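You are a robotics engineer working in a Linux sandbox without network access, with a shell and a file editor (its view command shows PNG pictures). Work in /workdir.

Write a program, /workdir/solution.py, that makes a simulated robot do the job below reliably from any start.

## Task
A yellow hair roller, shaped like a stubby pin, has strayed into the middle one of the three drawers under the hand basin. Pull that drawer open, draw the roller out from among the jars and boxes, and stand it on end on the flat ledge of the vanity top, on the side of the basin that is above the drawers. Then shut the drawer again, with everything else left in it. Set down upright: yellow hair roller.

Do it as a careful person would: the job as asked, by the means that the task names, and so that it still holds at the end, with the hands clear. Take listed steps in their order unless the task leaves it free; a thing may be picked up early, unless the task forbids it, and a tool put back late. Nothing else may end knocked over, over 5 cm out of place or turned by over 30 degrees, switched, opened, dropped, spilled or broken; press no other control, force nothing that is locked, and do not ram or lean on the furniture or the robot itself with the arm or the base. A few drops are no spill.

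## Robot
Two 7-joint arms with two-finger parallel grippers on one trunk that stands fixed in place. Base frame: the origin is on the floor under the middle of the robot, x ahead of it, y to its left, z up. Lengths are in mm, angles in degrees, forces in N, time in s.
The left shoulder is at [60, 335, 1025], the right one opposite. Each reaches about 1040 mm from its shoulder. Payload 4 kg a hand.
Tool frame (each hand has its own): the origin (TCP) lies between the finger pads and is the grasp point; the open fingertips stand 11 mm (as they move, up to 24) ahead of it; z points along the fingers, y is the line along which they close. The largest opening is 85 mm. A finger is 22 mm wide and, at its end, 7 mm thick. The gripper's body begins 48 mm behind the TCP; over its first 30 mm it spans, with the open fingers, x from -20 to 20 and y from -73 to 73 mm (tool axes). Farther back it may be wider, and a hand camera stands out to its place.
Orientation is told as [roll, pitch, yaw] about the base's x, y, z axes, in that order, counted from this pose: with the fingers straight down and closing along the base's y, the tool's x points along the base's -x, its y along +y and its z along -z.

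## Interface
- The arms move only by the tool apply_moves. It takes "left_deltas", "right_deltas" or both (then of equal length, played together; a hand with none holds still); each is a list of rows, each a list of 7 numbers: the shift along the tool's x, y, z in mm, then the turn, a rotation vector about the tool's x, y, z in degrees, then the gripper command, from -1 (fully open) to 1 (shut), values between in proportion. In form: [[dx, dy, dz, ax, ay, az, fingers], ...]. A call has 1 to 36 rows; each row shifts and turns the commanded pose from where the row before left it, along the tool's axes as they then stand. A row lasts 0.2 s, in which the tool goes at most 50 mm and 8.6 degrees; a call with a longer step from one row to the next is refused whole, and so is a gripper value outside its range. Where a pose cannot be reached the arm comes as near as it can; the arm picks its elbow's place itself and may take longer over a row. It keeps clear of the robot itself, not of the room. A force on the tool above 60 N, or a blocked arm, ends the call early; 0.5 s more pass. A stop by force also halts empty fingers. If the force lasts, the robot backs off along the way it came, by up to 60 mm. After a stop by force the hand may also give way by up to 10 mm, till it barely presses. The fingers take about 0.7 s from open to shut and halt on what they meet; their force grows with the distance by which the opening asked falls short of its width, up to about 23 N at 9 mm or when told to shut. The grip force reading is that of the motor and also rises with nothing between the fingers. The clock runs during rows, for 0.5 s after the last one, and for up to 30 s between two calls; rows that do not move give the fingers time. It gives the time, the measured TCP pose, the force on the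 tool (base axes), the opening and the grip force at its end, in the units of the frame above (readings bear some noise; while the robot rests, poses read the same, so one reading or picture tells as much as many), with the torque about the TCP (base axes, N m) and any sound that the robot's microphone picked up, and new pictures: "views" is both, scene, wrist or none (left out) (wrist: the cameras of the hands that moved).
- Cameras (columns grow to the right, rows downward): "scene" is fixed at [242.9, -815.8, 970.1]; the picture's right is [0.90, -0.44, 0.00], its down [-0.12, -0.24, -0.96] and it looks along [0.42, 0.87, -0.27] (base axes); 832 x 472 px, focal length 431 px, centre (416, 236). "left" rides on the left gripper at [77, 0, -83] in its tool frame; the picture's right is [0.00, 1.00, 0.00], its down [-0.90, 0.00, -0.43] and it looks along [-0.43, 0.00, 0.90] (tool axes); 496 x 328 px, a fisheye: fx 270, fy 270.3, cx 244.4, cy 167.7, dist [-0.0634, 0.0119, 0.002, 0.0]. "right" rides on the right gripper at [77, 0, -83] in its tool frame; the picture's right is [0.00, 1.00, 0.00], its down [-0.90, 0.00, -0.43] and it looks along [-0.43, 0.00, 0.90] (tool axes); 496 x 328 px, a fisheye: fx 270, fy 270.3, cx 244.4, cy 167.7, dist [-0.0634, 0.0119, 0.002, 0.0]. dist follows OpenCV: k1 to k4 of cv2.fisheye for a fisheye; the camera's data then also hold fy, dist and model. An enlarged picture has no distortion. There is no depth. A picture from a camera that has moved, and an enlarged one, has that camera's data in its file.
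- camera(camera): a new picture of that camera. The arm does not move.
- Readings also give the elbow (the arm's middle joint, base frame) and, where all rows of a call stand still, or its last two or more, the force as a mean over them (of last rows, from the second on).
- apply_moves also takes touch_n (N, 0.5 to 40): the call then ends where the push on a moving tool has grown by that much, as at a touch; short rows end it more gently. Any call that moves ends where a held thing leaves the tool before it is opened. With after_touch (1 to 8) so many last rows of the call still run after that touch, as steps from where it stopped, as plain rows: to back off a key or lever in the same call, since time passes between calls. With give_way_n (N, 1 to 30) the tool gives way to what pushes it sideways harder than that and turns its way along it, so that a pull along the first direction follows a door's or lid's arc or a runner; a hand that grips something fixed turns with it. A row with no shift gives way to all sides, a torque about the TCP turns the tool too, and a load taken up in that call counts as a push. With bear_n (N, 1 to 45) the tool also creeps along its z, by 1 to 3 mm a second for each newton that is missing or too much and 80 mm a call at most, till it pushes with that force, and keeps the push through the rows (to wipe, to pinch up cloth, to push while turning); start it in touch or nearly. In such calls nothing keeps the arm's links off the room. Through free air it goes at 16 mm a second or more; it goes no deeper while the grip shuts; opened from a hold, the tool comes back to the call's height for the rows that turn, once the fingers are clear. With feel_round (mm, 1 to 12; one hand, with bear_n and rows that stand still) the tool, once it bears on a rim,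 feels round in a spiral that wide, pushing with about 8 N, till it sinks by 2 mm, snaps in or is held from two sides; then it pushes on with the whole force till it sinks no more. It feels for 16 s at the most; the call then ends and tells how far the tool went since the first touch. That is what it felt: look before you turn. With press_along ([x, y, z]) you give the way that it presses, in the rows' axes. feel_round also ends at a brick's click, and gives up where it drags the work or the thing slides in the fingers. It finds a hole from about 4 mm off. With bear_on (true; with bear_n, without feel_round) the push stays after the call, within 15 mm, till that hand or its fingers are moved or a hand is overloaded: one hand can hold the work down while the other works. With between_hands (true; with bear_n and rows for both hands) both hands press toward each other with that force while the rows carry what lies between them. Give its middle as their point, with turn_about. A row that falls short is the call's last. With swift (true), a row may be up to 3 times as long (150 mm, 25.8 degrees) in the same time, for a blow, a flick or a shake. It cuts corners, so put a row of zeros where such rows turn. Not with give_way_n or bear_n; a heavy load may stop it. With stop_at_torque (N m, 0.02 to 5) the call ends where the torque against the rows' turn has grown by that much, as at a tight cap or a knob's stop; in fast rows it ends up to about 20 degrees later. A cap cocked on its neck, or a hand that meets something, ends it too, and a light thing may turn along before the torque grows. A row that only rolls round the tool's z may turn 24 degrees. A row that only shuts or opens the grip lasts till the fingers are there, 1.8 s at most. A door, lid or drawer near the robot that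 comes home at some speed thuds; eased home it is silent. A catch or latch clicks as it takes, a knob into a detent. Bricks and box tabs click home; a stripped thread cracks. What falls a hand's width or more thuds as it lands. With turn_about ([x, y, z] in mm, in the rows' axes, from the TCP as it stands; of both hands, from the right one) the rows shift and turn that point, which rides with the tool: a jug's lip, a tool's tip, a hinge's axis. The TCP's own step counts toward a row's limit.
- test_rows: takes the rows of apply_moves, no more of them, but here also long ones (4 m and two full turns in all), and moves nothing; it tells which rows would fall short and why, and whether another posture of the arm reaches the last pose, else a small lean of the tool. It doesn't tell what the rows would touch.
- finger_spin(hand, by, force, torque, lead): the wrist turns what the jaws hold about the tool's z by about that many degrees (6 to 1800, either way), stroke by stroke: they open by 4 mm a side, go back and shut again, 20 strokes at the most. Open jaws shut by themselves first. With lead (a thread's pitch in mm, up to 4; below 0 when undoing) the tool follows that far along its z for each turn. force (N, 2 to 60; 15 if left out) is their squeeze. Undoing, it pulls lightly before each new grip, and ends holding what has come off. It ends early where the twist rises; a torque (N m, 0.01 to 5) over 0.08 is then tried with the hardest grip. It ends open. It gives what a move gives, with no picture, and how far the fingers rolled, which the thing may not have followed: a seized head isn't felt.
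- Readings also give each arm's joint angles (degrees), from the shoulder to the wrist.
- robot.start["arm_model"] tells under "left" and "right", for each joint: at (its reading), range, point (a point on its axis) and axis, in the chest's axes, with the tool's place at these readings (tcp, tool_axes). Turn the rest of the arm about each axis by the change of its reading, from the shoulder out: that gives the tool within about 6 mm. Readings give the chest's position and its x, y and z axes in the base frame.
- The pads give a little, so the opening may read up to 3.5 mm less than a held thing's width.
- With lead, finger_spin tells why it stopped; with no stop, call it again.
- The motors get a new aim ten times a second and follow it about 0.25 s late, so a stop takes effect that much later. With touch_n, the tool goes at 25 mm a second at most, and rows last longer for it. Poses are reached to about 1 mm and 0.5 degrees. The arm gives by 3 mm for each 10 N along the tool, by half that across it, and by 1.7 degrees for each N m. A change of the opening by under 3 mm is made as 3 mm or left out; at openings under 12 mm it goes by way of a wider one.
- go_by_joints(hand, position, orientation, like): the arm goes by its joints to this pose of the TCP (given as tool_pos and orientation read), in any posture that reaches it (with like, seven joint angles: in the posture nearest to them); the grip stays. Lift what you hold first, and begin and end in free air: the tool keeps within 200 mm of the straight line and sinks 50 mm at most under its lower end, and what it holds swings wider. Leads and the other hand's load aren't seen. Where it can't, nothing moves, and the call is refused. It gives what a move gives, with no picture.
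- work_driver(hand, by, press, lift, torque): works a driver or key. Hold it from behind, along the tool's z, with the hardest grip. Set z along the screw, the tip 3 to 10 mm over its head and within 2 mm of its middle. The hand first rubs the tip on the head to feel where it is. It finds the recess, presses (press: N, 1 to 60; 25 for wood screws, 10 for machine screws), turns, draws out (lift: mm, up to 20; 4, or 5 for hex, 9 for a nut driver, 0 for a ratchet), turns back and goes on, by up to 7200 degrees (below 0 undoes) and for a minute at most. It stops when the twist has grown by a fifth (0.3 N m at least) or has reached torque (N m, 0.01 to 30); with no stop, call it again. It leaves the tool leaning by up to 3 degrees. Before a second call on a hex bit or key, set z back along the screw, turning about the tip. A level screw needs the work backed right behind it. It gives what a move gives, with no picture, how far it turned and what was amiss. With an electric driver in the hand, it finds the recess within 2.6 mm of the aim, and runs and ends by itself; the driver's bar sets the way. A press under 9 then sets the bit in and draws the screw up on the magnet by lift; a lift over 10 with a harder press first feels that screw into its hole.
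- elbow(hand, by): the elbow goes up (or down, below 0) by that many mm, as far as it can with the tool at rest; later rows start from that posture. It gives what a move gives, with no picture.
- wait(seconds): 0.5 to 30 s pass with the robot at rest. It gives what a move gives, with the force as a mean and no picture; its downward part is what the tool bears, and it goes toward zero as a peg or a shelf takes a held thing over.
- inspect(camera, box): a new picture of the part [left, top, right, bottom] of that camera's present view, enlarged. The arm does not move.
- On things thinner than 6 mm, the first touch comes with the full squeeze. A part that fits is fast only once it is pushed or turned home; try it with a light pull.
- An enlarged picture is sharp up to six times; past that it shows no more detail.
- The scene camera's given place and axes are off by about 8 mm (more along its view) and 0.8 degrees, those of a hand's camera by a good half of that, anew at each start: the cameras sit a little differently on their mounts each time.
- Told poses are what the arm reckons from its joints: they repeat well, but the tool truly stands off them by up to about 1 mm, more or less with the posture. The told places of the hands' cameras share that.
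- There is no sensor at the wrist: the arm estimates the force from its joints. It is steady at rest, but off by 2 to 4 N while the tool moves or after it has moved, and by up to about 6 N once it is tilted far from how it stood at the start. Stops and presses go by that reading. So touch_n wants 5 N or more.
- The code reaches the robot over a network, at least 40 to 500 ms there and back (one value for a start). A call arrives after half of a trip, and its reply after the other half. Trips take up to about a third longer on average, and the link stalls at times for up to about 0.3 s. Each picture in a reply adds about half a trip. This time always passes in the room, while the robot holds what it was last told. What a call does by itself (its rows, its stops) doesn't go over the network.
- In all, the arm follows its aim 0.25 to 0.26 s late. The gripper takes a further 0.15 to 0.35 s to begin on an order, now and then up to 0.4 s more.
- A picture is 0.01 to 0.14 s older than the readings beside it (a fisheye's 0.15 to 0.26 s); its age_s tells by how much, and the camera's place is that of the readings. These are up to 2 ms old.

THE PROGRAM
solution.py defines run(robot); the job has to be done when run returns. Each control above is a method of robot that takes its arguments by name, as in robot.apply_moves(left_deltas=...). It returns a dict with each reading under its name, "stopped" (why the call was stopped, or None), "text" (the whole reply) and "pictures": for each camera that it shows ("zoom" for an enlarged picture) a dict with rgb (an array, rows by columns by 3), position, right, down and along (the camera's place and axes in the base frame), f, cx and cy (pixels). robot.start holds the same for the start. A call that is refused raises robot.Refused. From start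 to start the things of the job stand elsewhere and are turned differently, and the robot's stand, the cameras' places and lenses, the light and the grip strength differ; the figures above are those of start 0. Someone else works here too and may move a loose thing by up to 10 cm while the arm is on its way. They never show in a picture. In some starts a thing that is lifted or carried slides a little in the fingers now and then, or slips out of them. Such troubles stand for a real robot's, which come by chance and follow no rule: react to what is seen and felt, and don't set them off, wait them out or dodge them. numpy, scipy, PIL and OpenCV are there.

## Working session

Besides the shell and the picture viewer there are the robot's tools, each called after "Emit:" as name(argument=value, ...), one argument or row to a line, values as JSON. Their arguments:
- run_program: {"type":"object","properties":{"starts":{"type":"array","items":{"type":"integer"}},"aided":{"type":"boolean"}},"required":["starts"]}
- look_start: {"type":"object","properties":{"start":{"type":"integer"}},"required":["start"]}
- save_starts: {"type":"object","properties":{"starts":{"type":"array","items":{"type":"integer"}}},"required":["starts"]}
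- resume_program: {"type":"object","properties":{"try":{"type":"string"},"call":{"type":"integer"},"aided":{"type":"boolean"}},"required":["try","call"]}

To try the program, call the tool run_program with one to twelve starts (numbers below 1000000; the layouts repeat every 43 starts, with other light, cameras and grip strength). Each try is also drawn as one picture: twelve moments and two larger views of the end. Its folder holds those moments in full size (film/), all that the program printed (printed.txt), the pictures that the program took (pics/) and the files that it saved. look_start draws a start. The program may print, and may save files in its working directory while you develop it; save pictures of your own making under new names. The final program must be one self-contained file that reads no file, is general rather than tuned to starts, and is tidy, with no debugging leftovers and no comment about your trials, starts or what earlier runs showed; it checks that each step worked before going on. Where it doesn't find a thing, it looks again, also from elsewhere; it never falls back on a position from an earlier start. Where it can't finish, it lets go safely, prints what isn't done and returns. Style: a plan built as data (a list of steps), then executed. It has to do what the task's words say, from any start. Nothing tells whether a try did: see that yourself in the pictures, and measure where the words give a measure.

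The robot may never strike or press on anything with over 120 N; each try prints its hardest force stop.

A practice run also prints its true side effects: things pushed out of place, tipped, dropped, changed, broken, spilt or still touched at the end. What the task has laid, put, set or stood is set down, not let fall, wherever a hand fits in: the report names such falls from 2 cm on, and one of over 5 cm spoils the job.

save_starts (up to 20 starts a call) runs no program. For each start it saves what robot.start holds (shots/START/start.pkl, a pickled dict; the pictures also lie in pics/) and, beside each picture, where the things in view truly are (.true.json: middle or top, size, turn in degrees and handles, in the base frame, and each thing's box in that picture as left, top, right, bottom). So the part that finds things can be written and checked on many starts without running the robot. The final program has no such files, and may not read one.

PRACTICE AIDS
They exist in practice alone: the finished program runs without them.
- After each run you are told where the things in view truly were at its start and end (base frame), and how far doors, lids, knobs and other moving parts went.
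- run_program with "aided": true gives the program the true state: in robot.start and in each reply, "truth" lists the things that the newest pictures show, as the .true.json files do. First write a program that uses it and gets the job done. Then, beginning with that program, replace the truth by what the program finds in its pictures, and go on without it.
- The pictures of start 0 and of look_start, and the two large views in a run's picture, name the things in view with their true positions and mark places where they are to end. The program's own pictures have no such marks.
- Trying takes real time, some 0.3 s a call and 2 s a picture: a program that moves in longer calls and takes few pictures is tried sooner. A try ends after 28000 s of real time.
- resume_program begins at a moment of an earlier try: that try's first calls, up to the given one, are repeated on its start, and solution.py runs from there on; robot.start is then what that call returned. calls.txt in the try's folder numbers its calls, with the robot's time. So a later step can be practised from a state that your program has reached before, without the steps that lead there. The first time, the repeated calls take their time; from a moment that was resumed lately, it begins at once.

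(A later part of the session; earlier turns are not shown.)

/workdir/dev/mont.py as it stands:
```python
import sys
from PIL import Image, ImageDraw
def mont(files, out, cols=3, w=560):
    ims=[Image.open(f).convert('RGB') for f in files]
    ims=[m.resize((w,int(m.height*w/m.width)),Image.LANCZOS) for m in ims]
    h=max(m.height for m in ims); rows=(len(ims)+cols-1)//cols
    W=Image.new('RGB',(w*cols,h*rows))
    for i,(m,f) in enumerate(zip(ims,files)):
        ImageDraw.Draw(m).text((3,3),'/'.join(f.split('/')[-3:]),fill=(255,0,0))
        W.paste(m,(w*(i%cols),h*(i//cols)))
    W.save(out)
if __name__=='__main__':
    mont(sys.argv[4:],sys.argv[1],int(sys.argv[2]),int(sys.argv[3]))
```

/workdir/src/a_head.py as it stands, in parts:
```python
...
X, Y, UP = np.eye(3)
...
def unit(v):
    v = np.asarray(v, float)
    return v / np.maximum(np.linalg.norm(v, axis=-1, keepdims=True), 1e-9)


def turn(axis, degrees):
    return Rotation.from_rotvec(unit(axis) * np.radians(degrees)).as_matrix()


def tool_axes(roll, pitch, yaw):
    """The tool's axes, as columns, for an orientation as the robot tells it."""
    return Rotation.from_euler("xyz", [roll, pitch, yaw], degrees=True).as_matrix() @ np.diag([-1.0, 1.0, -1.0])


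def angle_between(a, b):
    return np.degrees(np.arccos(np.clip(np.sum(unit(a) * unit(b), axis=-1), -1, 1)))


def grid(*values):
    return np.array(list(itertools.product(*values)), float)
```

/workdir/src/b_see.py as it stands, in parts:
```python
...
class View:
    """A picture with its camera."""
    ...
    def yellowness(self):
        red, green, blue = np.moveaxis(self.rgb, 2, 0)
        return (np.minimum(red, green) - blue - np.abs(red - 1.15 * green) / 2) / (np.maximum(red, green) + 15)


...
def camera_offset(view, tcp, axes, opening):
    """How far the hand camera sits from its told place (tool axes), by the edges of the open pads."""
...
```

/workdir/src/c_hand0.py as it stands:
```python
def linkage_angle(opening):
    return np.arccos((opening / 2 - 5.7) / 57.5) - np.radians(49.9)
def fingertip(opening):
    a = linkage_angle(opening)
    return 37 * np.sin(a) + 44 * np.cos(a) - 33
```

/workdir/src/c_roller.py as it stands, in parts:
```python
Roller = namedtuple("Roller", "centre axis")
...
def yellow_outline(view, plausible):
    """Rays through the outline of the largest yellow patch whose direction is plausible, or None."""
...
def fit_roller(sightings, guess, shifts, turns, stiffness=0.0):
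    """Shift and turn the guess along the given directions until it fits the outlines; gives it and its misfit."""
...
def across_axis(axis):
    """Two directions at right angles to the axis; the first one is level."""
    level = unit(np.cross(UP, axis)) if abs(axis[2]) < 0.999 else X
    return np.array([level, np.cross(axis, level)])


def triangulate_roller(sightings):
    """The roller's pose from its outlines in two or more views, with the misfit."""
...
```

Emit:
resume_program(
  try="009_start11",
  call=34,
  aided=true,
)

```text
start 11: the program crashed; ended at 60 s after 9 calls; force stops 0; side effects: yellow hair roller tipped; picture: runs/012_start11/film.png
truly, at the start (base frame, mm): vanity second drawer middle [863.0, 107.0, 344.0], slid to 0.0 (shut 0.0, open 288.0); vanity top top [931.0, -23.0, 780.0], turned -90.0 degrees
truly, at the end (base frame, mm): vanity second drawer middle [584.0, 107.0, 344.0], slid to 279.2 (shut 0.0, open 288.0); yellow hair roller middle [555.0, 35.0, 320.0], turned 55.0 degrees; vanity top top [931.0, -23.0, 780.0], turned -90.0 degrees; cotton buds middle [655.0, 105.0, 310.0], turned -88.0 degrees; cotton buds middle [583.0, 106.0, 310.0], turned -87.0 degrees; vanity top drawer middle [852.0, 107.0, 541.0], slid to 0.0 (shut 0.0, open 288.0); lid middle [599.0, 211.0, 354.0], turned -53.0 degrees; sticking plasters middle [761.0, 10.0, 340.0], turned -90.0 degrees; sticking plasters middle [761.0, 110.0, 340.0], turned -90.0 degrees; cotton buds middle [510.0, 108.0, 310.0], turned -90.0 degrees; lid middle [515.0, 209.0, 354.0], turned -54.0 degrees; cold cream middle [599.0, 211.0, 324.0], turned -53.0 degrees; cold cream middle [515.0, 209.0, 324.0], turned -54.0 degrees; sticking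 plasters middle [761.0, 210.0, 340.0], turned -90.0 degrees
truly, parts that move: vanity second drawer slides from 0 (shut) to 288 (open) mm: 0 at the start, 0 to 279.2 on the way, 279.2 at the end; vanity top drawer slides from 0 (shut) to 288 (open) mm: 0 at the start, 0 to 0 on the way, 0 at the end; vanity door turns from 0 (shut) to 92 (open) degrees: 0 at the start, 0 to 0 on the way, 0 at the end; vanity lowest drawer slides from 0 (shut) to 288 (open) mm: 0 at the start, 0 to 0 on the way, 0 at the end
Traceback (most recent call last):
  File "solution.py", line 75, in run
    log.append(('zoom', robot.inspect(camera='left', box=[int(u[0] - 45), int(u[1] - 45), int(u[0] + 45), int(u[1] + 45)])))
                        ~~~~~~~~~~~~~^^^^^^^^^^^^^^^^^^^^^^^^^^^^^^^^^^^^^^^^^^^^^^^^^^^^^^^^^^^^^^^^^^^^^^^^^^^^^^^^^^^^^
Refused: -18 is not a number from 0 to 328
```

Emit:
resume_program(
  try="009_start13",
  call=33,
  aided=true,
)

```text
start 13: the program crashed; ended at 76 s after 9 calls; force stops 0; side effects: yellow hair roller tipped; picture: runs/013_start13/film.png
truly, at the start (base frame, mm): vanity second drawer middle [813.0, 57.0, 344.0], slid to 0.0 (shut 0.0, open 288.0); vanity top top [881.0, -73.0, 780.0], turned -90.0 degrees
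truly, at the end (base frame, mm): vanity second drawer middle [534.0, 57.0, 344.0], slid to 279.2 (shut 0.0, open 288.0); yellow hair roller middle [450.0, -57.0, 303.0], turned -90.0 degrees; vanity top top [881.0, -73.0, 780.0], turned -90.0 degrees; cotton buds middle [605.0, 55.0, 310.0], turned -88.0 degrees; vanity top drawer middle [802.0, 57.0, 541.0], slid to 0.0 (shut 0.0, open 288.0); cotton buds middle [533.0, 56.0, 310.0], turned -87.0 degrees; lid middle [549.0, 161.0, 354.0], turned -53.0 degrees; sticking plasters middle [711.0, -40.0, 340.0], turned -90.0 degrees; sticking plasters middle [711.0, 60.0, 340.0], turned -90.0 degrees; cotton buds middle [460.0, 58.0, 310.0], turned -90.0 degrees; lid middle [465.0, 159.0, 354.0], turned -54.0 degrees; cold cream middle [549.0, 161.0, 324.0], turned -53.0 degrees; sticking plasters middle [711.0, 160.0, 340.0], turned -90.0 degrees; cold cream middle [465.0, 159.0, 324.0], turned -54.0 degrees
truly, parts that move: vanity second drawer slides from 0 (shut) to 288 (open) mm: 0 at the start, 0 to 279.2 on the way, 279.2 at the end; vanity top drawer slides from 0 (shut) to 288 (open) mm: 0 at the start, 0 to 0 on the way, 0 at the end; vanity door turns from 0 (shut) to 92 (open) degrees: 0 at the start, 0 to 0 on the way, 0 at the end; vanity lowest drawer slides from 0 (shut) to 288 (open) mm: 0 at the start, 0 to 0 on the way, 0 at the end
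Traceback (most recent call last):
  File "solution.py", line 75, in run
    log.append(('zoom', robot.inspect(camera='left', box=[int(u[0] - 45), int(u[1] - 45), int(u[0] + 45), int(u[1] + 45)])))
                        ~~~~~~~~~~~~~^^^^^^^^^^^^^^^^^^^^^^^^^^^^^^^^^^^^^^^^^^^^^^^^^^^^^^^^^^^^^^^^^^^^^^^^^^^^^^^^^^^^^
Refused: -61 is not a number from 0 to 328
```

```bash
cd /workdir; ls runs/011_start5 runs/011_start5/pics runs/012_start11/pics runs/013_start13/pics; python3 dev/mont.py /tmp/m.png 4 480 runs/011_start5/pics/*left.png runs/012_start11/pics/*left.png runs/013_start13/pics/*left.png
```

```text
runs/011_start5:
calls.txt
film
film.png
log.pkl
pics
printed.txt
solution.py

runs/011_start5/pics:
044_scene.json
044_scene.png
046_left.json
046_left.png
049_left.json
049_left.png
051_left.json
051_left.png
053_left.json
053_left.png
055_zoom.json
055_zoom.png

runs/012_start11/pics:
042_scene.json
042_scene.png
044_left.json
044_left.png
046_left.json
046_left.png
049_left.json
049_left.png
051_left.json
051_left.png

runs/013_start13/pics:
043_scene.json
043_scene.png
045_left.json
045_left.png
048_left.json
048_left.png
050_left.json
050_left.png
052_left.json
052_left.png
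```

View /tmp/m.png

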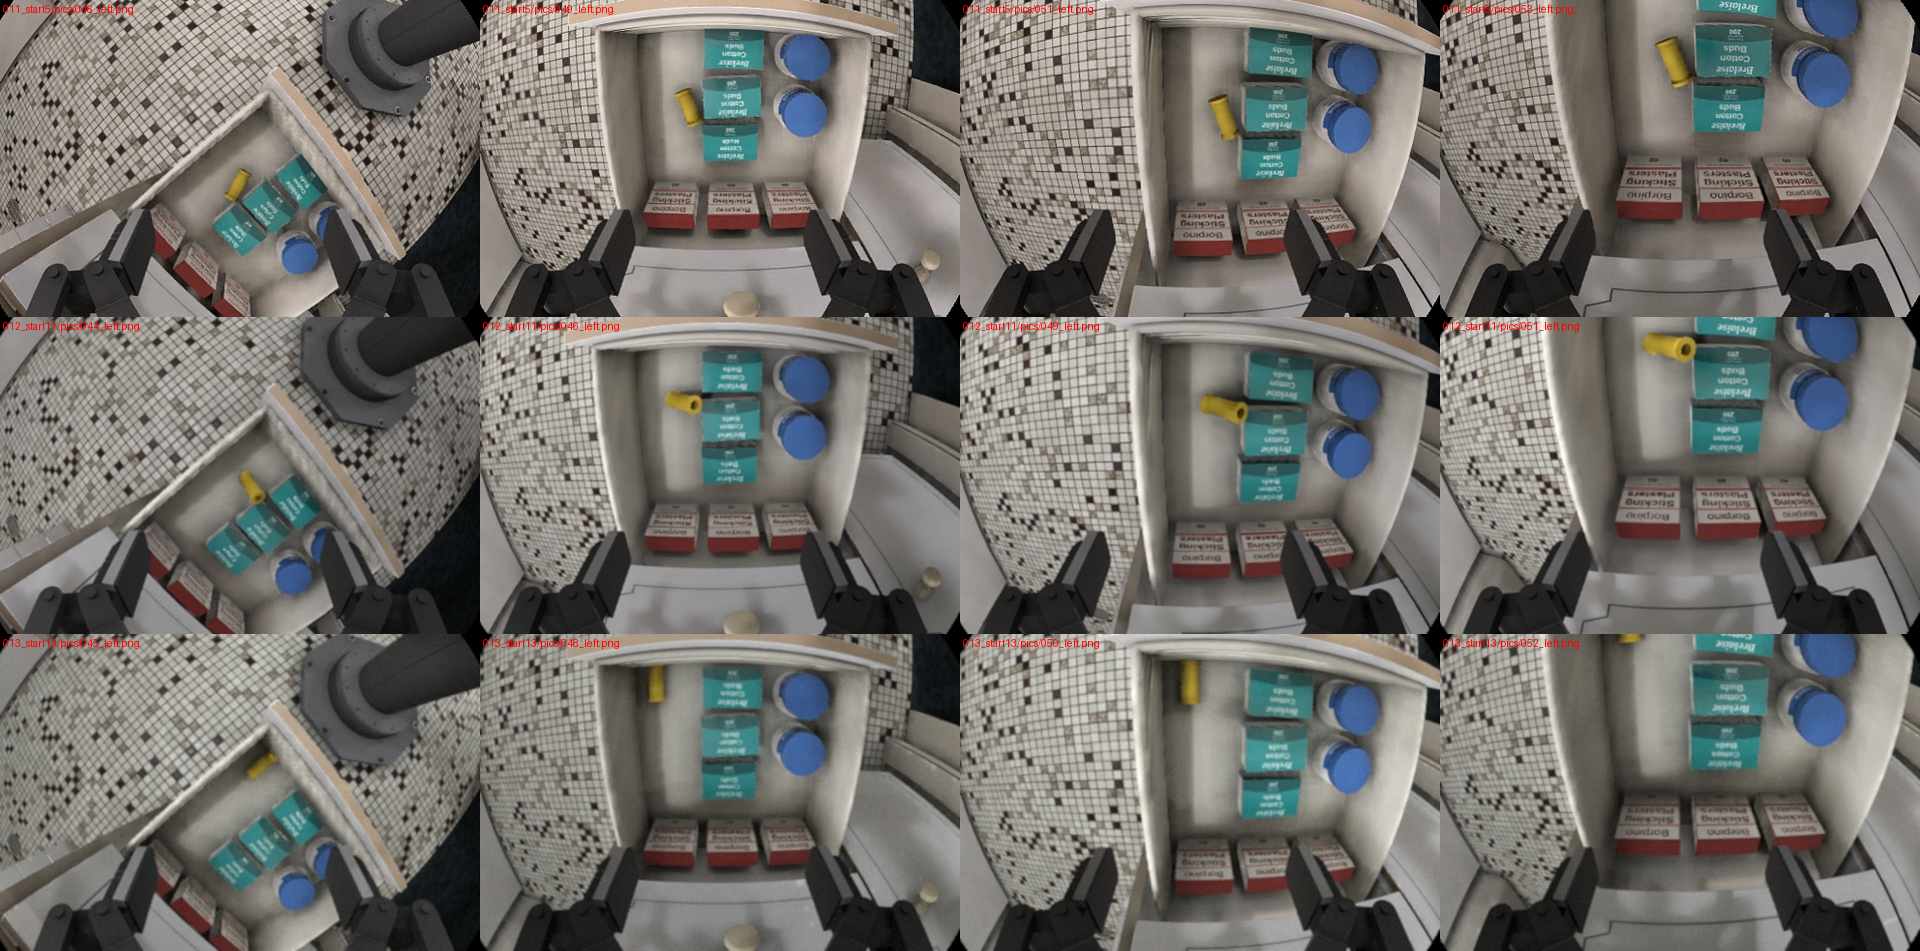

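```bash
cd /workdir; cat runs/011_start5/pics/046_left.json; python3 - <<'E'
import pickle,numpy as np
from PIL import Image
log=pickle.load(open('runs/011_start5/log.pkl','rb'))
for n,r in log:
    print(n,[t for t in r['truth'] if 'roller' in t['name']], {k:(v if k!='rgb' else v.shape) for k,v in list(r['pictures'].values())[0].items()} if n in('zoom','A') else '')
E
python3 dev/mont.py /tmp/m.png 1 600 runs/011_start5/pics/055_zoom.png
```

```text
{"position": [591.7, -76.3, 775.4], "right": [-0.7692, 0.639, 0.0016], "down": [0.636, 0.7653, 0.0992], "along": [0.0622, 0.0773, -0.9951], "f": 270.0, "cx": 244.4, "cy": 167.7, "fy": 270.3, "dist": [-0.0634, 0.0119, 0.002, 0.0], "model": "fisheye", "age_s": 0.191}A [{'name': 'yellow hair roller', 'centre': [645.0, -10.0, 303.0], 'size': [28.0, 28.0, 57.0], 'yaw': -69.0, 'tilt': 90, 'foot_top_z': [285.0, 321.0]}] {'position': array([591.7, -76.3, 775.4]), 'right': array([-0.7692,  0.639 ,  0.0016]), 'down': array([0.636 , 0.7653, 0.0992]), 'along': array([ 0.0622,  0.0773, -0.9951]), 'f': 270.0, 'cx': 244.4, 'cy': 167.7, 'fy': 270.3, 'dist': array([-0.0634,  0.0119,  0.002 ,  0.    ]), 'model': 'fisheye', 'age_s': 0.191, 'rgb': (328, 496, 3)}
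over [{'name': 'yellow hair roller', 'centre': [645.0, -10.0, 303.0], 'size': [28.0, 28.0, 57.0], 'yaw': -69.0, 'tilt': 90, 'foot_top_z': [285.0, 321.0]}] 
over2 [{'name': 'yellow hair roller', 'centre': [645.0, -10.0, 303.0], 'size': [28.0, 28.0, 57.0], 'yaw': -69.0, 'tilt': 90, 'foot_top_z': [285.0, 321.0]}] 
over3 [{'name': 'yellow hair roller', 'centre': [645.0, -10.0, 303.0], 'size': [28.0, 28.0, 57.0], 'yaw': -69.0, 'tilt': 90, 'foot_top_z': [285.0, 321.0]}] 
zoom [{'name': 'yellow hair roller', 'centre': [645.0, -10.0, 303.0], 'size': [28.0, 28.0, 57.0], 'yaw': -69.0, 'tilt': 90, 'foot_top_z': [285.0, 321.0]}] {'position': array([579.6,  -3. , 608.5]), 'right': array([ 0.0011,  1.    , -0.006 ]), 'down': array([0.8176, 0.0025, 0.5758]), 'along': array([ 0.5758, -0.0056, -0.8176]), 'f': 1166.1, 'cx': 275.8, 'cy': 777.1, 'age_s': 0.19, 'rgb': (496, 496, 3)}
```

View /tmp/m.png

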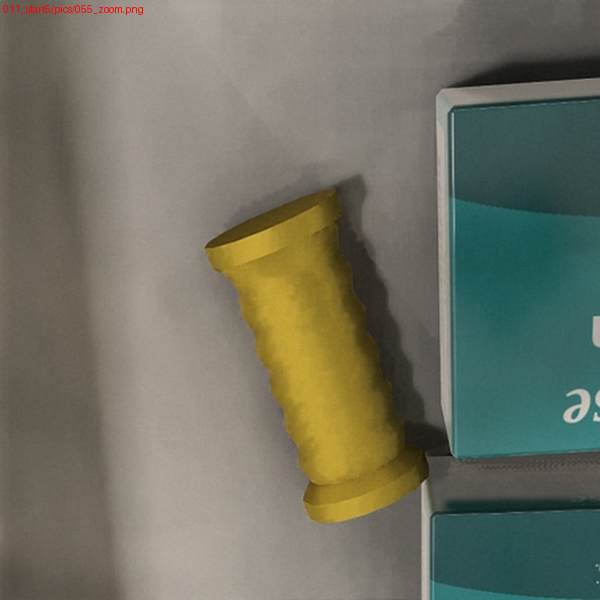

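```bash
cd /workdir; cat > dev/data.py <<'E'
import pickle, json, glob, numpy as np
from PIL import Image
def load_pic(path):
    d = json.load(open(path.replace('.png', '.json'))); d['rgb'] = np.array(Image.open(path).convert('RGB')); return d
def log_of(run): return dict(pickle.load(open(f'/workdir/runs/{run}/log.pkl', 'rb')))
def truth(r, name): 
    t = [t for t in r['truth'] if name in t['name']]
    return t[0] if t else None
E
cat > dev/test_roller.py <<'E'
import sys,time; sys.path.insert(0,'dev')
from data import *
exec(open('src/a_head.py').read()+open('src/b_see.py').read()+open('src/c_hand0.py').read()+open('src/c_roller.py').read())
np.set_printoptions(precision=1,suppress=True)
def off_of(log):
    r=log['far']; return camera_offset(View(r['pictures']['left']), np.array(r['left_tool_pos']), tool_axes(*r['left_orientation']), r['left_width'])
def view(pic, off):
    ax=np.array([pic['right'],pic['down'],pic['along']]); 
    R=ax.T@np.array([[0,1,0],[-0.9026,0,-0.4305],[-0.4305,0,0.9026]])
    return View(pic,R@off)
ok=lambda o,r: True
for run in ['008_start0','008_start1']+['009_start%d'%i for i in range(2,14)]:
    log=log_of(run); off=off_of(log)
    t=np.array(truth(log['over'],'roller')['centre'])
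    out=[]
    for names in (['over','h560'],['over','h470'],['over','h395'],['h560','h470']):
        if not all(n in log for n in names): continue
        vs=[view(log[n]['pictures']['left'],off) for n in names]
        s=[(v.position,yellow_outline(v,ok)) for v in vs]
        t0=time.time(); r,m=triangulate_roller(s)
        out.append('%s %.0f° m%.2f'%(r.centre-t, min(angle_between(r.axis,UP),angle_between(-r.axis,UP)),m))
    print(run,' | '.join(out),'%.1fs'%(time.time()-t0))
for run,src,t in (('011_start5','009_start5',[645,-10,303]),('012_start11','009_start11',[555,35,320]),('013_start13','009_start13',[450,-57,303])):
    off=off_of(log_of(src)); vs=[view(load_pic(p),off) for p in sorted(glob.glob(f'runs/{run}/pics/*left.png'))]
    for idx in ([0,1],[0,2],[1,2],[0,1,2]):
        s=[(vs[i].position,yellow_outline(vs[i],ok)) for i in idx]
        r,m=triangulate_roller(s); print(run,idx,r.centre-t,'head %.0f elev %.0f'%(np.degrees(np.arctan2(r.axis[1],r.axis[0])),np.degrees(np.arcsin(r.axis[2]))),'%.2f'%m)
E
python3 dev/test_roller.py
```

```text
008_start0 [-0.2 -1.8  0.1] 2° m0.65 | [-0.7 -0.8  3.5] 2° m0.48 | [-0.5 -0.7  3.7] 3° m0.82 | [ 1.  -0.1  5.7] 4° m0.60 0.5s
008_start1 [-5.5 11.6 70.3] 34° m0.82 | [-5.9 13.  71.3] 31° m0.85 | [-4.3 11.5 63. ] 31° m0.86 | [ -9.5  10.6 216. ] 21° m1.07 0.5s
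009_start2 [-6.7  8.6 54.1] 32° m0.84 | [-0.9  0.9  1.5] 2° m0.74 | [-7.8  8.7 47.6] 29° m0.80 | [ 10.4  20.5 266. ] 81° m0.56 0.5s
009_start3 [-0.8 -1.8 11.9] 2° m0.57 | [-1.2 -1.9 12.8] 2° m0.61 | [-1.4 -1.2 16.1] 3° m0.67 | [ 20.6  21.5 318.8] 89° m0.69 0.4s
009_start4 [-0.7 -0.4 13.5] 3° m0.78 | [-11.2  21.  250.3] 54° m0.58 | [-0.6 -0.4  1.3] 2° m0.55 | [ 0.3  8.5 61.2] 16° m0.86 0.7s
009_start5 [ 2.8  2.2 23.1] 5° m0.88 | [5.9 0.4 0. ] 3° m0.57 | [4.4 1.3 7.2] 4° m0.67 | [ 14.3 -12.5 245.6] 16° m1.08 0.4s
009_start6 [-7.4  8.4 50.4] 33° m0.84 | [ 0.  -2.3 -2.1] 3° m0.56 | [-5.   9.8 52.6] 30° m0.86 | [ 6.3  7.6 64.4] 21° m0.85 0.3s
009_start7 [-1.3 -2.   5.1] 3° m0.79 | [-5.4  7.6 52.6] 28° m0.78 | [-6.2  8.3 50.6] 25° m0.73 | [ 13.2  -5.1 189.7] 16° m1.09 0.3s
009_start8 [ 3.6  1.3 17.9] 3° m0.81 | [ 2.1  2.3 23.9] 3° m0.87 | [ 4.9  1.2 17.9] 5° m0.86 | [ 18.9  19.  296.9] 89° m0.68 0.5s
009_start9 [-7.9  5.4 61. ] 25° m0.82 | [-7.5  5.1 58.8] 25° m0.85 | [-3.8  1.9 63.8] 45° m0.95 | [-1.3 -1.4 87.3] 41° m1.00 0.4s
009_start10 [-6.4  8.4 52.6] 26° m0.78 | [-5.1  7.7 52.6] 28° m0.80 | [-2.1  0.6  2.5] 2° m0.73 | [ 23.   17.2 273.5] 80° m0.72 0.6s
009_start11 [ 0.8 -0.6 -3.4] 2° m0.53 | [ 1.2 -0.4 -3.2] 0° m0.64 | [ 1.1 -0.3 -1.8] 0° m0.61 | [ 17.   17.7 266. ] 84° m0.60 0.4s
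009_start12 [ 0.5 -2.7 -6.9] 2° m0.58 | [-1.7  5.6 48.4] 22° m0.81 | [ -8.3  19.  213.4] 69° m0.61 | [ 24.7  19.1 291.7] 89° m0.68 0.4s
009_start13 [-5.9  6.3 58.7] 23° m0.83 | [-2.8 -2.1  6.4] 2° m0.50 | [-2.3 -2.5  4.4] 2° m0.55 | [-12.6  11.3 252.8] 33° m0.70 0.5s
011_start5 [0, 1] [1.7 1.7 5.5] head 21 elev 7 0.48
011_start5 [0, 2] [ 0.9  0.5 10.8] head 21 elev 5 0.60
011_start5 [1, 2] [ 3.   1.  -0.5] head 21 elev 5 0.47
011_start5 [0, 1, 2] [1.8 1.4 4.4] head 21 elev 6 0.61
012_start11 [0, 1] [-0.1  1.5 -1.5] head 85 elev 50 0.66
012_start11 [0, 2] [-0.8 -0.4  5.9] head 87 elev 53 0.54
012_start11 [1, 2] [ 1.1  1.2 -3.9] head 87 elev 50 0.67
012_start11 [0, 1, 2] [-0.1  1.1  0.4] head 85 elev 49 0.70
013_start13 [0, 1] [-0.5 -2.6 -1.7] head -0 elev -2 0.78
013_start13 [0, 2] [-0.5 -2.3  0.2] head -0 elev -2 0.71
013_start13 [1, 2] [-0.4 -1.6  1.8] head -1 elev -3 0.73
013_start13 [0, 1, 2] [-0.5 -2.2 -0.4] head -0 elev -2 0.78
```

```bash
cd /workdir; cat > dev/test_shape.py <<'E'
import sys,time; sys.path.insert(0,'dev')
from data import *
exec(open('src/a_head.py').read()+open('src/b_see.py').read()+open('src/c_hand0.py').read()+open('src/c_roller.py').read())
np.set_printoptions(precision=1,suppress=True,linewidth=200)
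def off_of(log):
    r=log['far']; return camera_offset(View(r['pictures']['left']), np.array(r['left_tool_pos']), tool_axes(*r['left_orientation']), r['left_width'])
def view(pic, off):
    ax=np.array([pic['right'],pic['down'],pic['along']]); 
    R=ax.T@np.array([[0,1,0],[-0.9026,0,-0.4305],[-0.4305,0,0.9026]])
    return View(pic,R@off)
sizes=set()
for f in glob.glob('runs/00[4-9]*/log.pkl'):
    for n,r in pickle.load(open(f,'rb')):
        for t in r.get('truth',[]):
            if 'roller' in t['name']: sizes.add(tuple(t['size']))
print(sizes)
off=off_of(log_of('009_start5')); v=view(log_of('011_start5')['zoom']['pictures']['zoom'],off)
mask=(v.yellowness()>0.27).astype(np.uint8)
c=max(cv2.findContours(mask,cv2.RETR_EXTERNAL,cv2.CHAIN_APPROX_NONE)[0],key=cv2.contourArea)[:,0].astype(float)
rays=v.rays(c[::4])
r,m=fit_roller([(v.position,rays)],Roller(np.array([645,-10,303.]),turn(UP,21)@X),np.eye(3),across_axis(turn(UP,21)@X))
print(r,m)
# closest approach of each ray to the axis
out=[]
for d in rays:
    n=unit(np.cross(d,r.axis)); dist=(v.position-r.centre)@n
    A=np.c_[r.axis,-d]; t=np.linalg.lstsq(A,v.position-r.centre,rcond=None)[0]
    out.append((t[0],dist))
out=np.array(out)
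import matplotlib; matplotlib.use('Agg'); import matplotlib.pyplot as plt
plt.figure(figsize=(9,4)); plt.plot(out[:,0],np.abs(out[:,1]),'.'); plt.grid(); plt.ylim(8,16); plt.savefig('/tmp/m.png',dpi=80)
E
python3 dev/test_shape.py
```

```text
{(36.0, 36.0, 57.0), (28.0, 28.0, 57.0)}
Roller(centre=array([647.9,  -9.5, 303.2]), axis=array([0.9, 0.4, 0. ])) 0.31826302104866333Traceback (most recent call last):
  File "/workdir/dev/test_shape.py", line 30, in <module>
    import matplotlib; matplotlib.use('Agg'); import matplotlib.pyplot as plt
    ^^^^^^^^^^^^^^^^^
ModuleNotFoundError: No module named 'matplotlib'
```

```bash
cd /workdir; python3 - <<'E'
import pickle,glob
for f in sorted(glob.glob('runs/0*/log.pkl')):
    s={}
    for n,r in pickle.load(open(f,'rb')):
        for t in r.get('truth',[]):
            if 'roller' in t['name']: s.setdefault(tuple(t['size']),[]).append((n,t['name'],t['tilt'],t['yaw']))
    for k,v in s.items():
        if k!=(28,28,57): print(f,k,v[:4])
E
sed -i '/matplotlib/,$d' dev/test_shape.py; cat >> dev/test_shape.py <<'E'
img=np.full((330,900,3),255,np.uint8)
for g in range(-30,31,5): cv2.line(img,(450+g*14,0),(450+g*14,330),(200,200,200)); cv2.putText(img,str(g),(450+g*14,325),0,.4,(0,0,0))
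for g in range(8,16): cv2.line(img,(0,int(320-(g-8)*40)),(900,int(320-(g-8)*40)),(200,200,200)); cv2.putText(img,str(g),(0,int(320-(g-8)*40)),0,.4,(0,0,0))
for a,b in out: cv2.circle(img,(int(450+a*14),int(320-(abs(b)-8)*40)),2,(255,0,0) if b>0 else (0,0,255),-1)
cv2.imwrite('/tmp/m.png',img)
E
python3 dev/test_shape.py
```

```text
runs/007_start1/log.pkl (36.0, 36.0, 57.0) [('k2', 'blue hair roller', 0, -90.0), ('push', 'blue hair roller', 0, -90.0), ('home', 'blue hair roller', 0, -90.0)]
runs/008_start1/log.pkl (36.0, 36.0, 57.0) [('push', 'blue hair roller', 0, -90.0), ('home', 'blue hair roller', 0, -90.0)]
runs/009_start12/log.pkl (36.0, 36.0, 57.0) [('push', 'blue hair roller', 0, -90.0), ('home', 'blue hair roller', 0, -90.0)]
runs/009_start4/log.pkl (36.0, 36.0, 57.0) [('push', 'blue hair roller', 0, -90.0), ('home', 'blue hair roller', 0, -90.0)]
runs/009_start7/log.pkl (36.0, 36.0, 57.0) [('push', 'blue hair roller', 0, -90.0), ('home', 'blue hair roller', 0, -90.0), ('end', 'blue hair roller', 0, -90.0)]
{(36.0, 36.0, 57.0), (28.0, 28.0, 57.0)}
Roller(centre=array([647.9,  -9.5, 303.2]), axis=array([0.9, 0.4, 0. ])) 0.31826302104866333Traceback (most recent call last):
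  File "<stdin>", line 4, in <module>
ValueError: too many values to unpack (expected 2)
```

View /tmp/m.png

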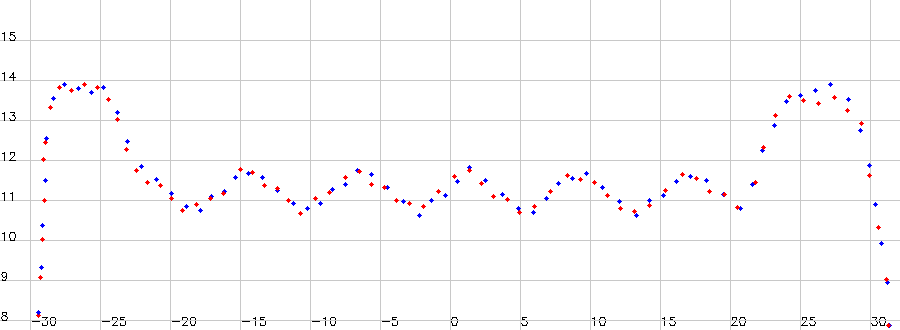

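```bash
cd /workdir; python3 - <<'E'
import pickle,glob,json,numpy as np
seen={}
for f in sorted(glob.glob('runs/00[89]*/log.pkl')):
    log=pickle.load(open(f,'rb'))
    k=[t for t in log[0][1]['truth'] if t['name']=='vanity second drawer'][0]['handles'][0]
    for n,r in log:
        for t in r.get('truth',[]):
            c=t.get('centre') or t.get('top')
            if c is None or t['name'].startswith('vanity') or t['name'] in('lid','cotton buds','cold cream','sticking plasters','yellow hair roller'): continue
            seen.setdefault(t['name'],set()).add((int(c[0]-k[0]),int(c[1]-k[1]),int(c[2]),tuple(int(s) for s in t.get('size',[]))))
for n,v in seen.items(): print(n,sorted(v)[:6])
E
```

```text
dental floss [(143, 12, 507, (50, 50, 20)), (204, 10, 507, (50, 50, 20))]
basin mixer lever [(394, 170, 863, ())]
blue hair roller [(123, 32, 108, (36, 36, 57)), (170, 31, 108, (36, 36, 57)), (170, 32, 108, (36, 36, 57)), (180, 76, 108, (36, 36, 57))]
hair spray [(169, 376, 446, (50, 50, 200))]
brown hair clip jaw [(205, -68, 509, ())]
brown hair clip [(131, -68, 517, (56, 14, 40)), (174, -68, 517, (56, 14, 40))]
rose soap [(150, 101, 510, (80, 52, 26))]
```

```bash
cd /workdir; python3 dev/mont.py /tmp/m.png 2 832 shots/5/pics/*scene.png shots/22/pics/*scene.png; cat dev/kin.py | head -50; for s in 2 6 7 8 9 10; do python3 - <<E
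for l in open('runs/009_start$s/rol.txt').read().replace(')(',')\n(').split('\n'):
    if l:
        t=eval(l)
        if t[0] in('grip','l360','l480','l700','l870','above','set','rel'): print(t[0],round(t[5][2]-t[1][2]),t[6],t[2],end=' | ')
print()
E
done
```

```text
import numpy as np, pickle
from scipy.spatial.transform import Rotation as Rot
from scipy.optimize import least_squares
from lib import rot_of, rpy_of
class Kin:
    def __init__(s, start, hand):
        m = start['arm_model'][hand]; c = np.array(start['chest position'])
        s.at = np.array(m['at']); s.pt = np.array(m['point']) + c; s.ax = np.array(m['axis']); s.ax /= np.linalg.norm(s.ax, axis=1)[:, None]
        s.tcp = np.array(m['tcp']) + c; s.R = np.array(m['tool_axes']).T; s.rng = np.array(m['range'])
    def fk(s, q):
        R = np.eye(3); t = np.zeros(3); pts = []
        for i in range(7):
            pts.append(R @ s.pt[i] + t)
            Q = Rot.from_rotvec(s.ax[i] * np.radians(q[i] - s.at[i])).as_matrix()
            t = t + R @ (s.pt[i] - Q @ s.pt[i]); R = R @ Q
        return R @ s.tcp + t, R @ s.R, np.array(pts)
    def ik(s, p, R, like, w=0.02):
        def f(q):
            a, B, _ = s.fk(q)
            return np.r_[a - p, 300 * Rot.from_matrix(R.T @ B).as_rotvec(), w * (q - like)]
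        r = least_squares(f, np.clip(like, s.rng[:, 0] + 1, s.rng[:, 1] - 1), bounds=s.rng.T)
        return r.x, np.linalg.norm(r.fun[:6])
grip -7 0 26.0 | above -8 0 25.5 | set -7 0 26.0 | rel -98 0 55.7 | 
grip -7 0 26.0 | above -22 1 25.6 | set -23 1 25.6 | rel -113 0 56.1 | 
grip -8 0 26.1 | above -8 0 26.1 | set -8 0 26.1 | rel -99 0 55.4 | 
grip -8 0 27.6 | above -7 1 26.9 | set -7 0 26.9 | rel -97 0 55.2 | 
grip -6 0 28.0 | above -8 0 28.0 | set -7 0 28.0 | rel -97 0 55.7 | 
grip -7 0 27.3 | above -8 0 26.1 | set -8 0 26.1 | rel -99 0 55.7 | 
```

View /tmp/m.png

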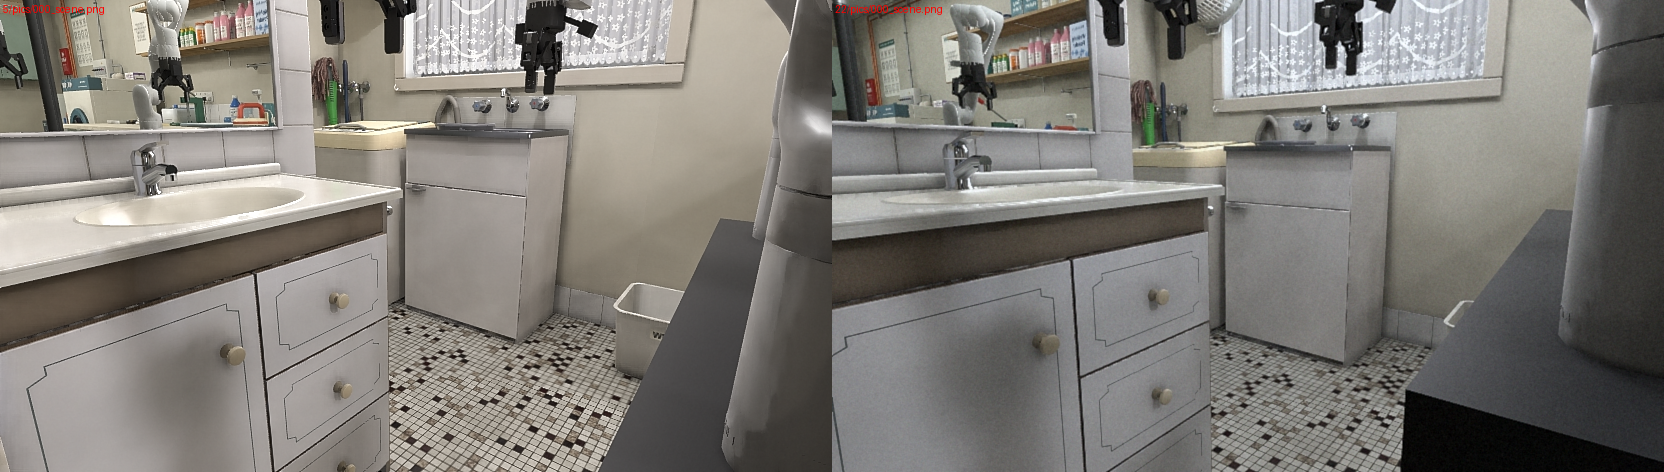

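```bash
cd /workdir; cat > src/a_head.py <<'E'
"""Take the yellow hair roller out of the vanity's middle drawer and stand it on the ledge.

The left hand does the work, guided by its own camera; the right hand keeps out of its way.
Lengths are in mm, angles in degrees, places in the robot's base frame.
"""
import itertools
from collections import namedtuple

import cv2
import numpy as np
from scipy.ndimage import map_coordinates
from scipy.optimize import least_squares, minimize
from scipy.spatial.transform import Rotation

X, Y, UP = np.eye(3)

# The left arm: its shoulder, the way from TCP to wrist, and how far the wrist gets from the shoulder.
SHOULDER, HAND_LENGTH, ARM_LENGTH = np.array([60.0, 335.0, 1025.0]), 309.5, 732.0
OPEN = 85.0

# The roller: a spool with a hollow in its upper end.
ROLLER_RADIUS, ROLLER_HALF, WAIST_RADIUS, FLANGE = 13.8, 28.5, 11.3, 4.7

# The vanity's knobs, and its measures from the middle drawer's knob.
KNOB_RADIUS, KNOB_HEIGHT, KNOB_SPACING = 16.0, 371.0, 209.0
TRAVEL, DRAWER_FLOOR, TOP = 288.0, -81.0, 409.0
LEDGE_SPOT = np.array([105.0, -128.0, TOP])

Pose = namedtuple("Pose", "place axes")
Roller = namedtuple("Roller", "centre axis")  # the axis points to the hollow end


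class Trouble(Exception):
    """A step did not work."""


def unit(v):
    v = np.asarray(v, float)
    return v / np.maximum(np.linalg.norm(v, axis=-1, keepdims=True), 1e-9)


def turn(axis, degrees):
    return Rotation.from_rotvec(np.multiply.outer(np.radians(degrees), unit(axis))).as_matrix()


def tool_axes(roll, pitch, yaw):
    """The tool's axes, as columns, for an orientation as the robot tells it."""
    return Rotation.from_euler("xyz", [roll, pitch, yaw], degrees=True).as_matrix() @ np.diag([-1.0, 1.0, -1.0])


def angle_between(a, b):
    return np.degrees(np.arccos(np.clip(np.sum(unit(a) * unit(b), axis=-1), -1, 1)))


def across_axis(axis):
    """Two directions at right angles to the axis; the first one is level."""
    level = unit(np.cross(UP, axis)) if abs(axis[2]) < 0.999 else unit(np.cross(axis, X))
    return np.array([level, np.cross(axis, level)])


def grid(*values):
    return np.array(list(itertools.product(*values)), float)


E
rm src/c_hand0.py; cat > src/b_room.py <<'E'
# ---------------------------------------------------------------- the hand and the room

def linkage(opening):
    """The y and z of a finger's tip and of its joints, from the pad back to the palm."""
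    angle = np.arccos((opening / 2 - 5.7) / 57.5) - np.radians(49.9)
    sin, cos = np.sin(angle), np.cos(angle)
    follower = np.array([opening / 2 + 7.5, 37 * sin + 44 * cos - 77.5])
    driver = [30.6 + 31.5 * cos + 4.1 * sin, 31.5 * sin - 4.1 * cos - 83.5]
    return np.array([follower + [-7.5, 44.5], follower, follower + [18, -6.5], driver, [30.6, -83.5]])


def balls(points, radius):
    return np.c_[points, np.full(len(points), radius)]


def block(low, high, spacing, radius=0.0):
    """Balls that fill a box."""
    spans = [(a + radius, b - radius) for a, b in zip(low, high)]
    return balls(grid(*(np.linspace(a, b, int(np.ceil((b - a) / spacing)) + 1) for a, b in spans)), radius)


def hand_shape(opening, closed=None):
    """The hand as balls in tool axes, with the room that the fingertips need as they shut."""
    joints = linkage(opening)
    side, tip = joints[0, 0], linkage(closed or opening)[0, 1]
    links = np.vstack([np.linspace(a, b, 4) for a, b in zip(joints[1:], joints[2:])])
    finger = np.vstack([block([-11, side, tip - 40], [11, side + 7, tip], 7.5, 3.5),
                        balls(grid([-11, 11], [side, side + 7], [tip]), 0.0),
                        *(balls(np.c_[np.full(len(links), x), links], 9.0) for x in (-7, 7))])
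    return np.vstack([finger, finger * [1, -1, 1, 1],
                      block([-20, -36, -90], [20, 36, -48], 30, 10.0),
                      balls(np.linspace(-105 * UP, -255 * UP, 7), 40.0),
                      balls(np.linspace(-275 * UP, -335 * UP, 3), 52.0),
                      block([-56, -15, -120], [-32, 15, -83], 25, 4.0),
                      block([40, -15, -125], [100, 15, -86], 25, 4.0),
                      block([35, -52, -175], [78, 52, -137], 32, 6.0)])


def box_distance(points, low, high):
    x, y, z = (np.maximum(low[i] - points[..., i], points[..., i] - high[i]) for i in range(3))
    outside = np.sqrt(np.maximum(x, 0) ** 2 + np.maximum(y, 0) ** 2 + np.maximum(z, 0) ** 2)
    return outside + np.minimum(np.maximum(np.maximum(x, y), z), 0)


class Room:
    """The vanity with its middle drawer pulled out, as boxes."""

    CABINET = [[10, -207, -371], [455, 560, TOP]]
    BASIN, BASIN_RADII = np.array([210.0, 160.0, TOP]), np.array([152.0, 207.0, 122.0])
    FITTINGS = [[[-10, -16, 193], [23, 16, 225]],  # the top drawer's knob
                [[305, 135, TOP], [455, 205, 525]],  # the tap
                [[430, -207, TOP], [500, 560, 1400]]]  # the back wall
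    DRAWER = [[[-10, -16, -16], [23, 16, 16]], [[23, -172, -110], [48, 172, 101]],
              [[23, -168, -110], [400, -152, 61]], [[23, 152, -110], [400, 168, 61]],
              [[23, -168, -110], [400, 168, DRAWER_FLOOR]]]

    def __init__(self, knob):
        self.knob, self.open_knob = knob, knob - TRAVEL * X
        self.boxes = [*(knob + np.array(self.FITTINGS)), *(self.open_knob + np.array(self.DRAWER))]
        self.contents = []

    def distance(self, points):
        """How far the points are from anything solid."""
        local = points - self.knob
        basin = (1 - np.linalg.norm((local - self.BASIN) / self.BASIN_RADII, axis=-1)) * self.BASIN_RADII.min()
        nearest = np.maximum(box_distance(local, *self.CABINET), basin)
        for low, high in self.boxes + self.contents:
            nearest = np.minimum(nearest, box_distance(points, low, high))
        return nearest

    def clearance(self, places, axes, shape):
        """The least distance of the shape from anything solid, for each of the tool's poses."""
        points = places[:, None] + shape[:, :3] @ np.swapaxes(axes, 1, 2)
        return (self.distance(points) - shape[:, 3]).min(axis=1)

    def support_under(self, point):
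        """The height of the flat face under the point."""
        boxes = self.boxes + self.contents + [self.knob + np.array(self.CABINET)]
        return max((high[2] for low, high in boxes if high[2] < point[2]
                    and np.all(low[:2] < point[:2]) and np.all(point[:2] < high[:2])), default=0.0)


E
cat > src/d_plan.py <<'E'
# ---------------------------------------------------------------- planning grips

Hold = namedtuple("Hold", "roller opening width cost")  # the roller in tool axes


def lean_and_heading(axes):
    """The tool's lean from straight down (a rotation vector) and its heading within the wrist's range."""
    fingers = axes[..., 2]
    lean = unit(np.cross(-UP, fingers)) * np.radians(angle_between(-UP, fingers))[..., None]
    upright = Rotation.from_rotvec(-lean).as_matrix() @ axes
    return lean, (np.degrees(np.arctan2(-upright[..., 0, 1], upright[..., 1, 1])) + 45) % 360 - 45


def side_hold(angle, depth, rise, opening):
    """The pads on the roller's sides, the hand at an angle to its axis; None if they would cover too little."""
    axis = turn(Y, -angle) @ -UP
    centre = depth * UP - rise * axis
    line = centre + np.arange(-ROLLER_HALF, ROLLER_HALF)[:, None] * axis
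    covered = np.sum((np.abs(line[:, 0]) < 11) & (line[:, 2] < 23) & (line[:, 2] > -13))
    cost = 0.35 * max(32 - covered, 0) + 0.3 * abs(rise) + 0.25 * abs(depth - 8) + 0.25 * (50 - opening)
    return Hold(Roller(centre, axis), opening, 2 * ROLLER_RADIUS, cost) if covered >= 16 else None


def all_holds():
    angles = [*range(-165, 180, 15), 37, 52, 68]
    holds = [side_hold(*p) for p in itertools.product(angles, (8, 14, 18), (-6, 2, 10, 17), (38, 50))]
    holds += [Hold(Roller(depth * UP, side * Y), opening, 2 * ROLLER_HALF, 0.5 * depth + 0.25 * (76 - opening))
              for depth in (12, 18) for side in (-1, 1) for opening in (66, 76)]
    return [hold for hold in holds if hold]


def poses_for(hold, roller, step=10):
    """The tool's poses, all round the roller's axis, in which the hold puts the roller there."""
    held = hold.roller
    across = unit(np.cross(held.axis, X if abs(held.axis[1]) > 0.5 else np.cross(Y, held.axis)))
    in_tool = np.array([held.axis, across, np.cross(held.axis, across)])
    in_room = np.vstack([roller.axis, across_axis(roller.axis)]).T
    axes = turn(roller.axis, np.arange(0, 360, step)) @ in_room @ in_tool
    return roller.centre - axes @ held.centre, axes


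def pose_costs(room, hold, places, axes):
    """Low where the hand has room and the arm is at ease; infinite where it cannot be."""
    stretch = np.linalg.norm(places - HAND_LENGTH * axes[..., 2] - SHOULDER, axis=1)
    heading = lean_and_heading(axes)[1]
    able = (stretch < ARM_LENGTH) & (stretch > 300) & (axes[:, 2, 2] < -0.2) & (np.abs(heading - 135) < 170)
    clear = np.zeros(len(places))
    if able.any():
        clear[able] = room.clearance(places[able], axes[able], hand_shape(hold.opening, hold.width))
    costs = 40 * np.exp(-np.maximum(clear, 0) / 4) + np.maximum(stretch - 680, 0) ** 2 / 200 + np.abs(heading - 135) / 40
    return np.where(clear > 1, costs, np.inf)


def rated_poses(room, hold, roller):
    """Pairs of cost and pose for holding the roller there, the best first."""
    places, axes = poses_for(hold, roller)
    costs = pose_costs(room, hold, places, axes)
    return [(costs[i], Pose(places[i], axes[i])) for i in np.argsort(costs) if np.isfinite(costs[i])]


def standing_goal(room):
    return Roller(room.knob + LEDGE_SPOT + ROLLER_HALF * UP, UP)


def rated_grips(room, roller, must_stand=False):
    """Triples of cost, hold and pose, the best first. A hold that cannot stand the roller up comes last."""
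    grips = []
    for hold in all_holds():
        poses = rated_poses(room, hold, roller)
        stands = rated_poses(room, hold, standing_goal(room)) if poses else []
        if stands or not must_stand:
            grips += [(cost + hold.cost + (stands[0][0] if stands else 50), hold, pose) for cost, pose in poses]
    return sorted(grips, key=lambda grip: grip[0])


E
cat > dev/test_map.py <<'E'
import sys,time
exec(open('src/a_head.py').read()+open('src/b_room.py').read()+open('src/d_plan.py').read())
np.set_printoptions(precision=1,suppress=True,linewidth=200)
def room_of(k):
    room=Room(np.array([*k,371.])); o=room.open_knob*[1,1,0]
    for x in (91,164,236): room.contents.append(o+np.array([[x-32,-45,290],[x+32,45,330]]))
    for x in (96,180): room.contents.append(o+np.array([[x-37,67,290],[x+37,141,361]]))
    return room
def show(room,g):
    c,h,p=g; ang=np.degrees(np.arctan2(h.roller.axis[0],-h.roller.axis[2]))
    lean,head=lean_and_heading(p.axes)
    return 'cost %.0f ang %.0f ctr %s open %d hcost %.1f tilt %.0f head %.0f clear %.1f stretch %.0f'%(c,ang,h.roller.centre,h.opening,h.cost,np.degrees(np.linalg.norm(lean)),head,room.clearance(p.place[None],p.axes[None],hand_shape(h.opening,h.width))[0],np.linalg.norm(p.place-HAND_LENGTH*p.axes[:,2]-SHOULDER))
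if __name__=='__main__':
    print(len(all_holds()),len(hand_shape(50)))
    for k in ((648,57),(748,57),(748,7),(698,107)):
        room=room_of(k)
        for x,y in ((100,-137),(145,-137),(100,-77),(145,-77),(70,-130)):
            t=time.time(); g=rated_grips(room,Roller(room.open_knob+[x,y,-81+28.5],UP))
            print(k,x,y,len(g),show(room,g[0]) if g else None,'%.1fs'%(time.time()-t))
E
python3 dev/test_map.py; python3 - <<'E'
import json,glob,collections
c=collections.Counter()
for s in range(32):
    t=json.load(open(f'/workdir/shots/{s}/pics/000_scene.true.json'))
    t=t if isinstance(t,list) else t.get('things',t)
    for x in t:
        if x['name']=='vanity second drawer': c[tuple(x['handles'][0])]+=1
print(c)
E
```

```text
632 166
(648, 57) 100 -137 0 None 0.5s
(648, 57) 145 -137 64 cost 25 ang 52 ctr [-1.6  0.  19.2] open 50 hcost 6.6 tilt 52 head 90 clear 3.6 stretch 690 0.5s
(648, 57) 100 -77 267 cost 14 ang 30 ctr [-5.   0.  16.7] open 38 hcost 6.0 tilt 30 head 60 clear 7.8 stretch 674 0.6s
(648, 57) 145 -77 1375 cost 5 ang 30 ctr [-5.   0.  16.7] open 50 hcost 3.0 tilt 30 head 90 clear 15.4 stretch 644 0.7s
(648, 57) 70 -130 0 None 0.5s
(748, 57) 100 -137 0 None 0.4s
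(748, 57) 145 -137 12 cost 45 ang 37 ctr [-6.  0. 26.] open 50 hcost 8.3 tilt 37 head 90 clear 2.7 stretch 731 0.4s
(748, 57) 100 -77 6 cost 50 ang 37 ctr [-10.2   0.   31.6] open 50 hcost 12.8 tilt 37 head 70 clear 2.7 stretch 731 0.5s
(748, 57) 145 -77 540 cost 11 ang 37 ctr [-6.  0. 16.] open 50 hcost 3.0 tilt 37 head 100 clear 10.2 stretch 697 0.5s
(748, 57) 70 -130 0 None 0.5s
(748, 7) 100 -137 0 None 0.4s
(748, 7) 145 -137 0 None 0.3s
(748, 7) 100 -77 0 None 0.4s
(748, 7) 145 -77 390 cost 15 ang 45 ctr [-12.   0.  20.] open 50 hcost 6.8 tilt 45 head 110 clear 7.6 stretch 688 0.5s
(748, 7) 70 -130 0 None 0.4s
(698, 107) 100 -137 0 None 0.5s
(698, 107) 145 -137 64 cost 27 ang 30 ctr [-1.   0.  19.7] open 50 hcost 4.5 tilt 30 head 90 clear 2.5 stretch 680 0.5s
(698, 107) 100 -77 203 cost 16 ang 30 ctr [-5.   0.  16.7] open 38 hcost 6.0 tilt 30 head 60 clear 7.8 stretch 697 0.6s
(698, 107) 145 -77 1303 cost 5 ang 30 ctr [-5.   0.  16.7] open 50 hcost 3.0 tilt 30 head 90 clear 15.4 stretch 666 0.6s
(698, 107) 70 -130 0 None 0.5s
Counter({(698.0, 107.0, 371.0): 7, (648.0, 57.0, 371.0): 6, (748.0, 57.0, 371.0): 5, (698.0, 57.0, 371.0): 5, (648.0, 7.0, 371.0): 4, (698.0, 7.0, 371.0): 4, (648.0, 107.0, 371.0): 1})
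```

```bash
cd /workdir; python3 - <<'E'
import json,glob,numpy as np,sys
sys.path.insert(0,'dev')
from data import *
for s in range(32):
    got=None
    for f in glob.glob(f'/workdir/shots/{s}/pics/*.true.json'):
        t=json.load(open(f)); t=t if isinstance(t,list) else t.get('things',t)
        for x in t:
            if x['name']=='vanity second drawer': k=np.array(x['handles'][0])
            if 'yellow' in x['name']: got=np.array(x['centre'])
    if got is None and s<14:
        log=log_of(('008' if s<2 else '009')+f'_start{s}'); r=log['over']
        got=np.array(truth(r,'yellow')['centre'])-np.array(truth(r,'second drawer')['handles'][0])+k
    print(s,k[:2],None if got is None else (got-k)[:2],end=' | ')
E
```

```text
0 [648.   7.] [ 140. -131.] | 1 [748.  57.] [ 139. -121.] | 2 [648.  57.] [ 137. -114.] | 3 [648.   7.] [ 102. -101.] | 4 [648. 107.] [122. -77.] | 5 [748.  57.] [137. -78.] | 6 [698. 107.] [ 133. -137.] | 7 [698.  57.] [ 115. -124.] | 8 [698.   7.] [ 139. -108.] | 9 [648.   7.] [ 143. -107.] | 10 [648.  57.] [ 120. -112.] | 11 [698. 107.] [ 127. -103.] | 12 [698. 107.] [ 102. -109.] | 13 [648.  57.] [ 125. -110.] | 14 [698.  57.] None | 15 [748.  57.] None | 16 [698.   7.] None | 17 [648.   7.] None | 18 [648.  57.] None | 19 [698. 107.] None | 20 [698.  57.] None | 21 [748.  57.] None | 22 [748.  57.] None | 23 [698. 107.] None | 24 [648.  57.] None | 25 [698.   7.] None | 26 [698.  57.] None | 27 [698.  57.] None | 28 [698.   7.] None | 29 [698. 107.] None | 30 [698. 107.] None | 31 [648.  57.] None | 
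```

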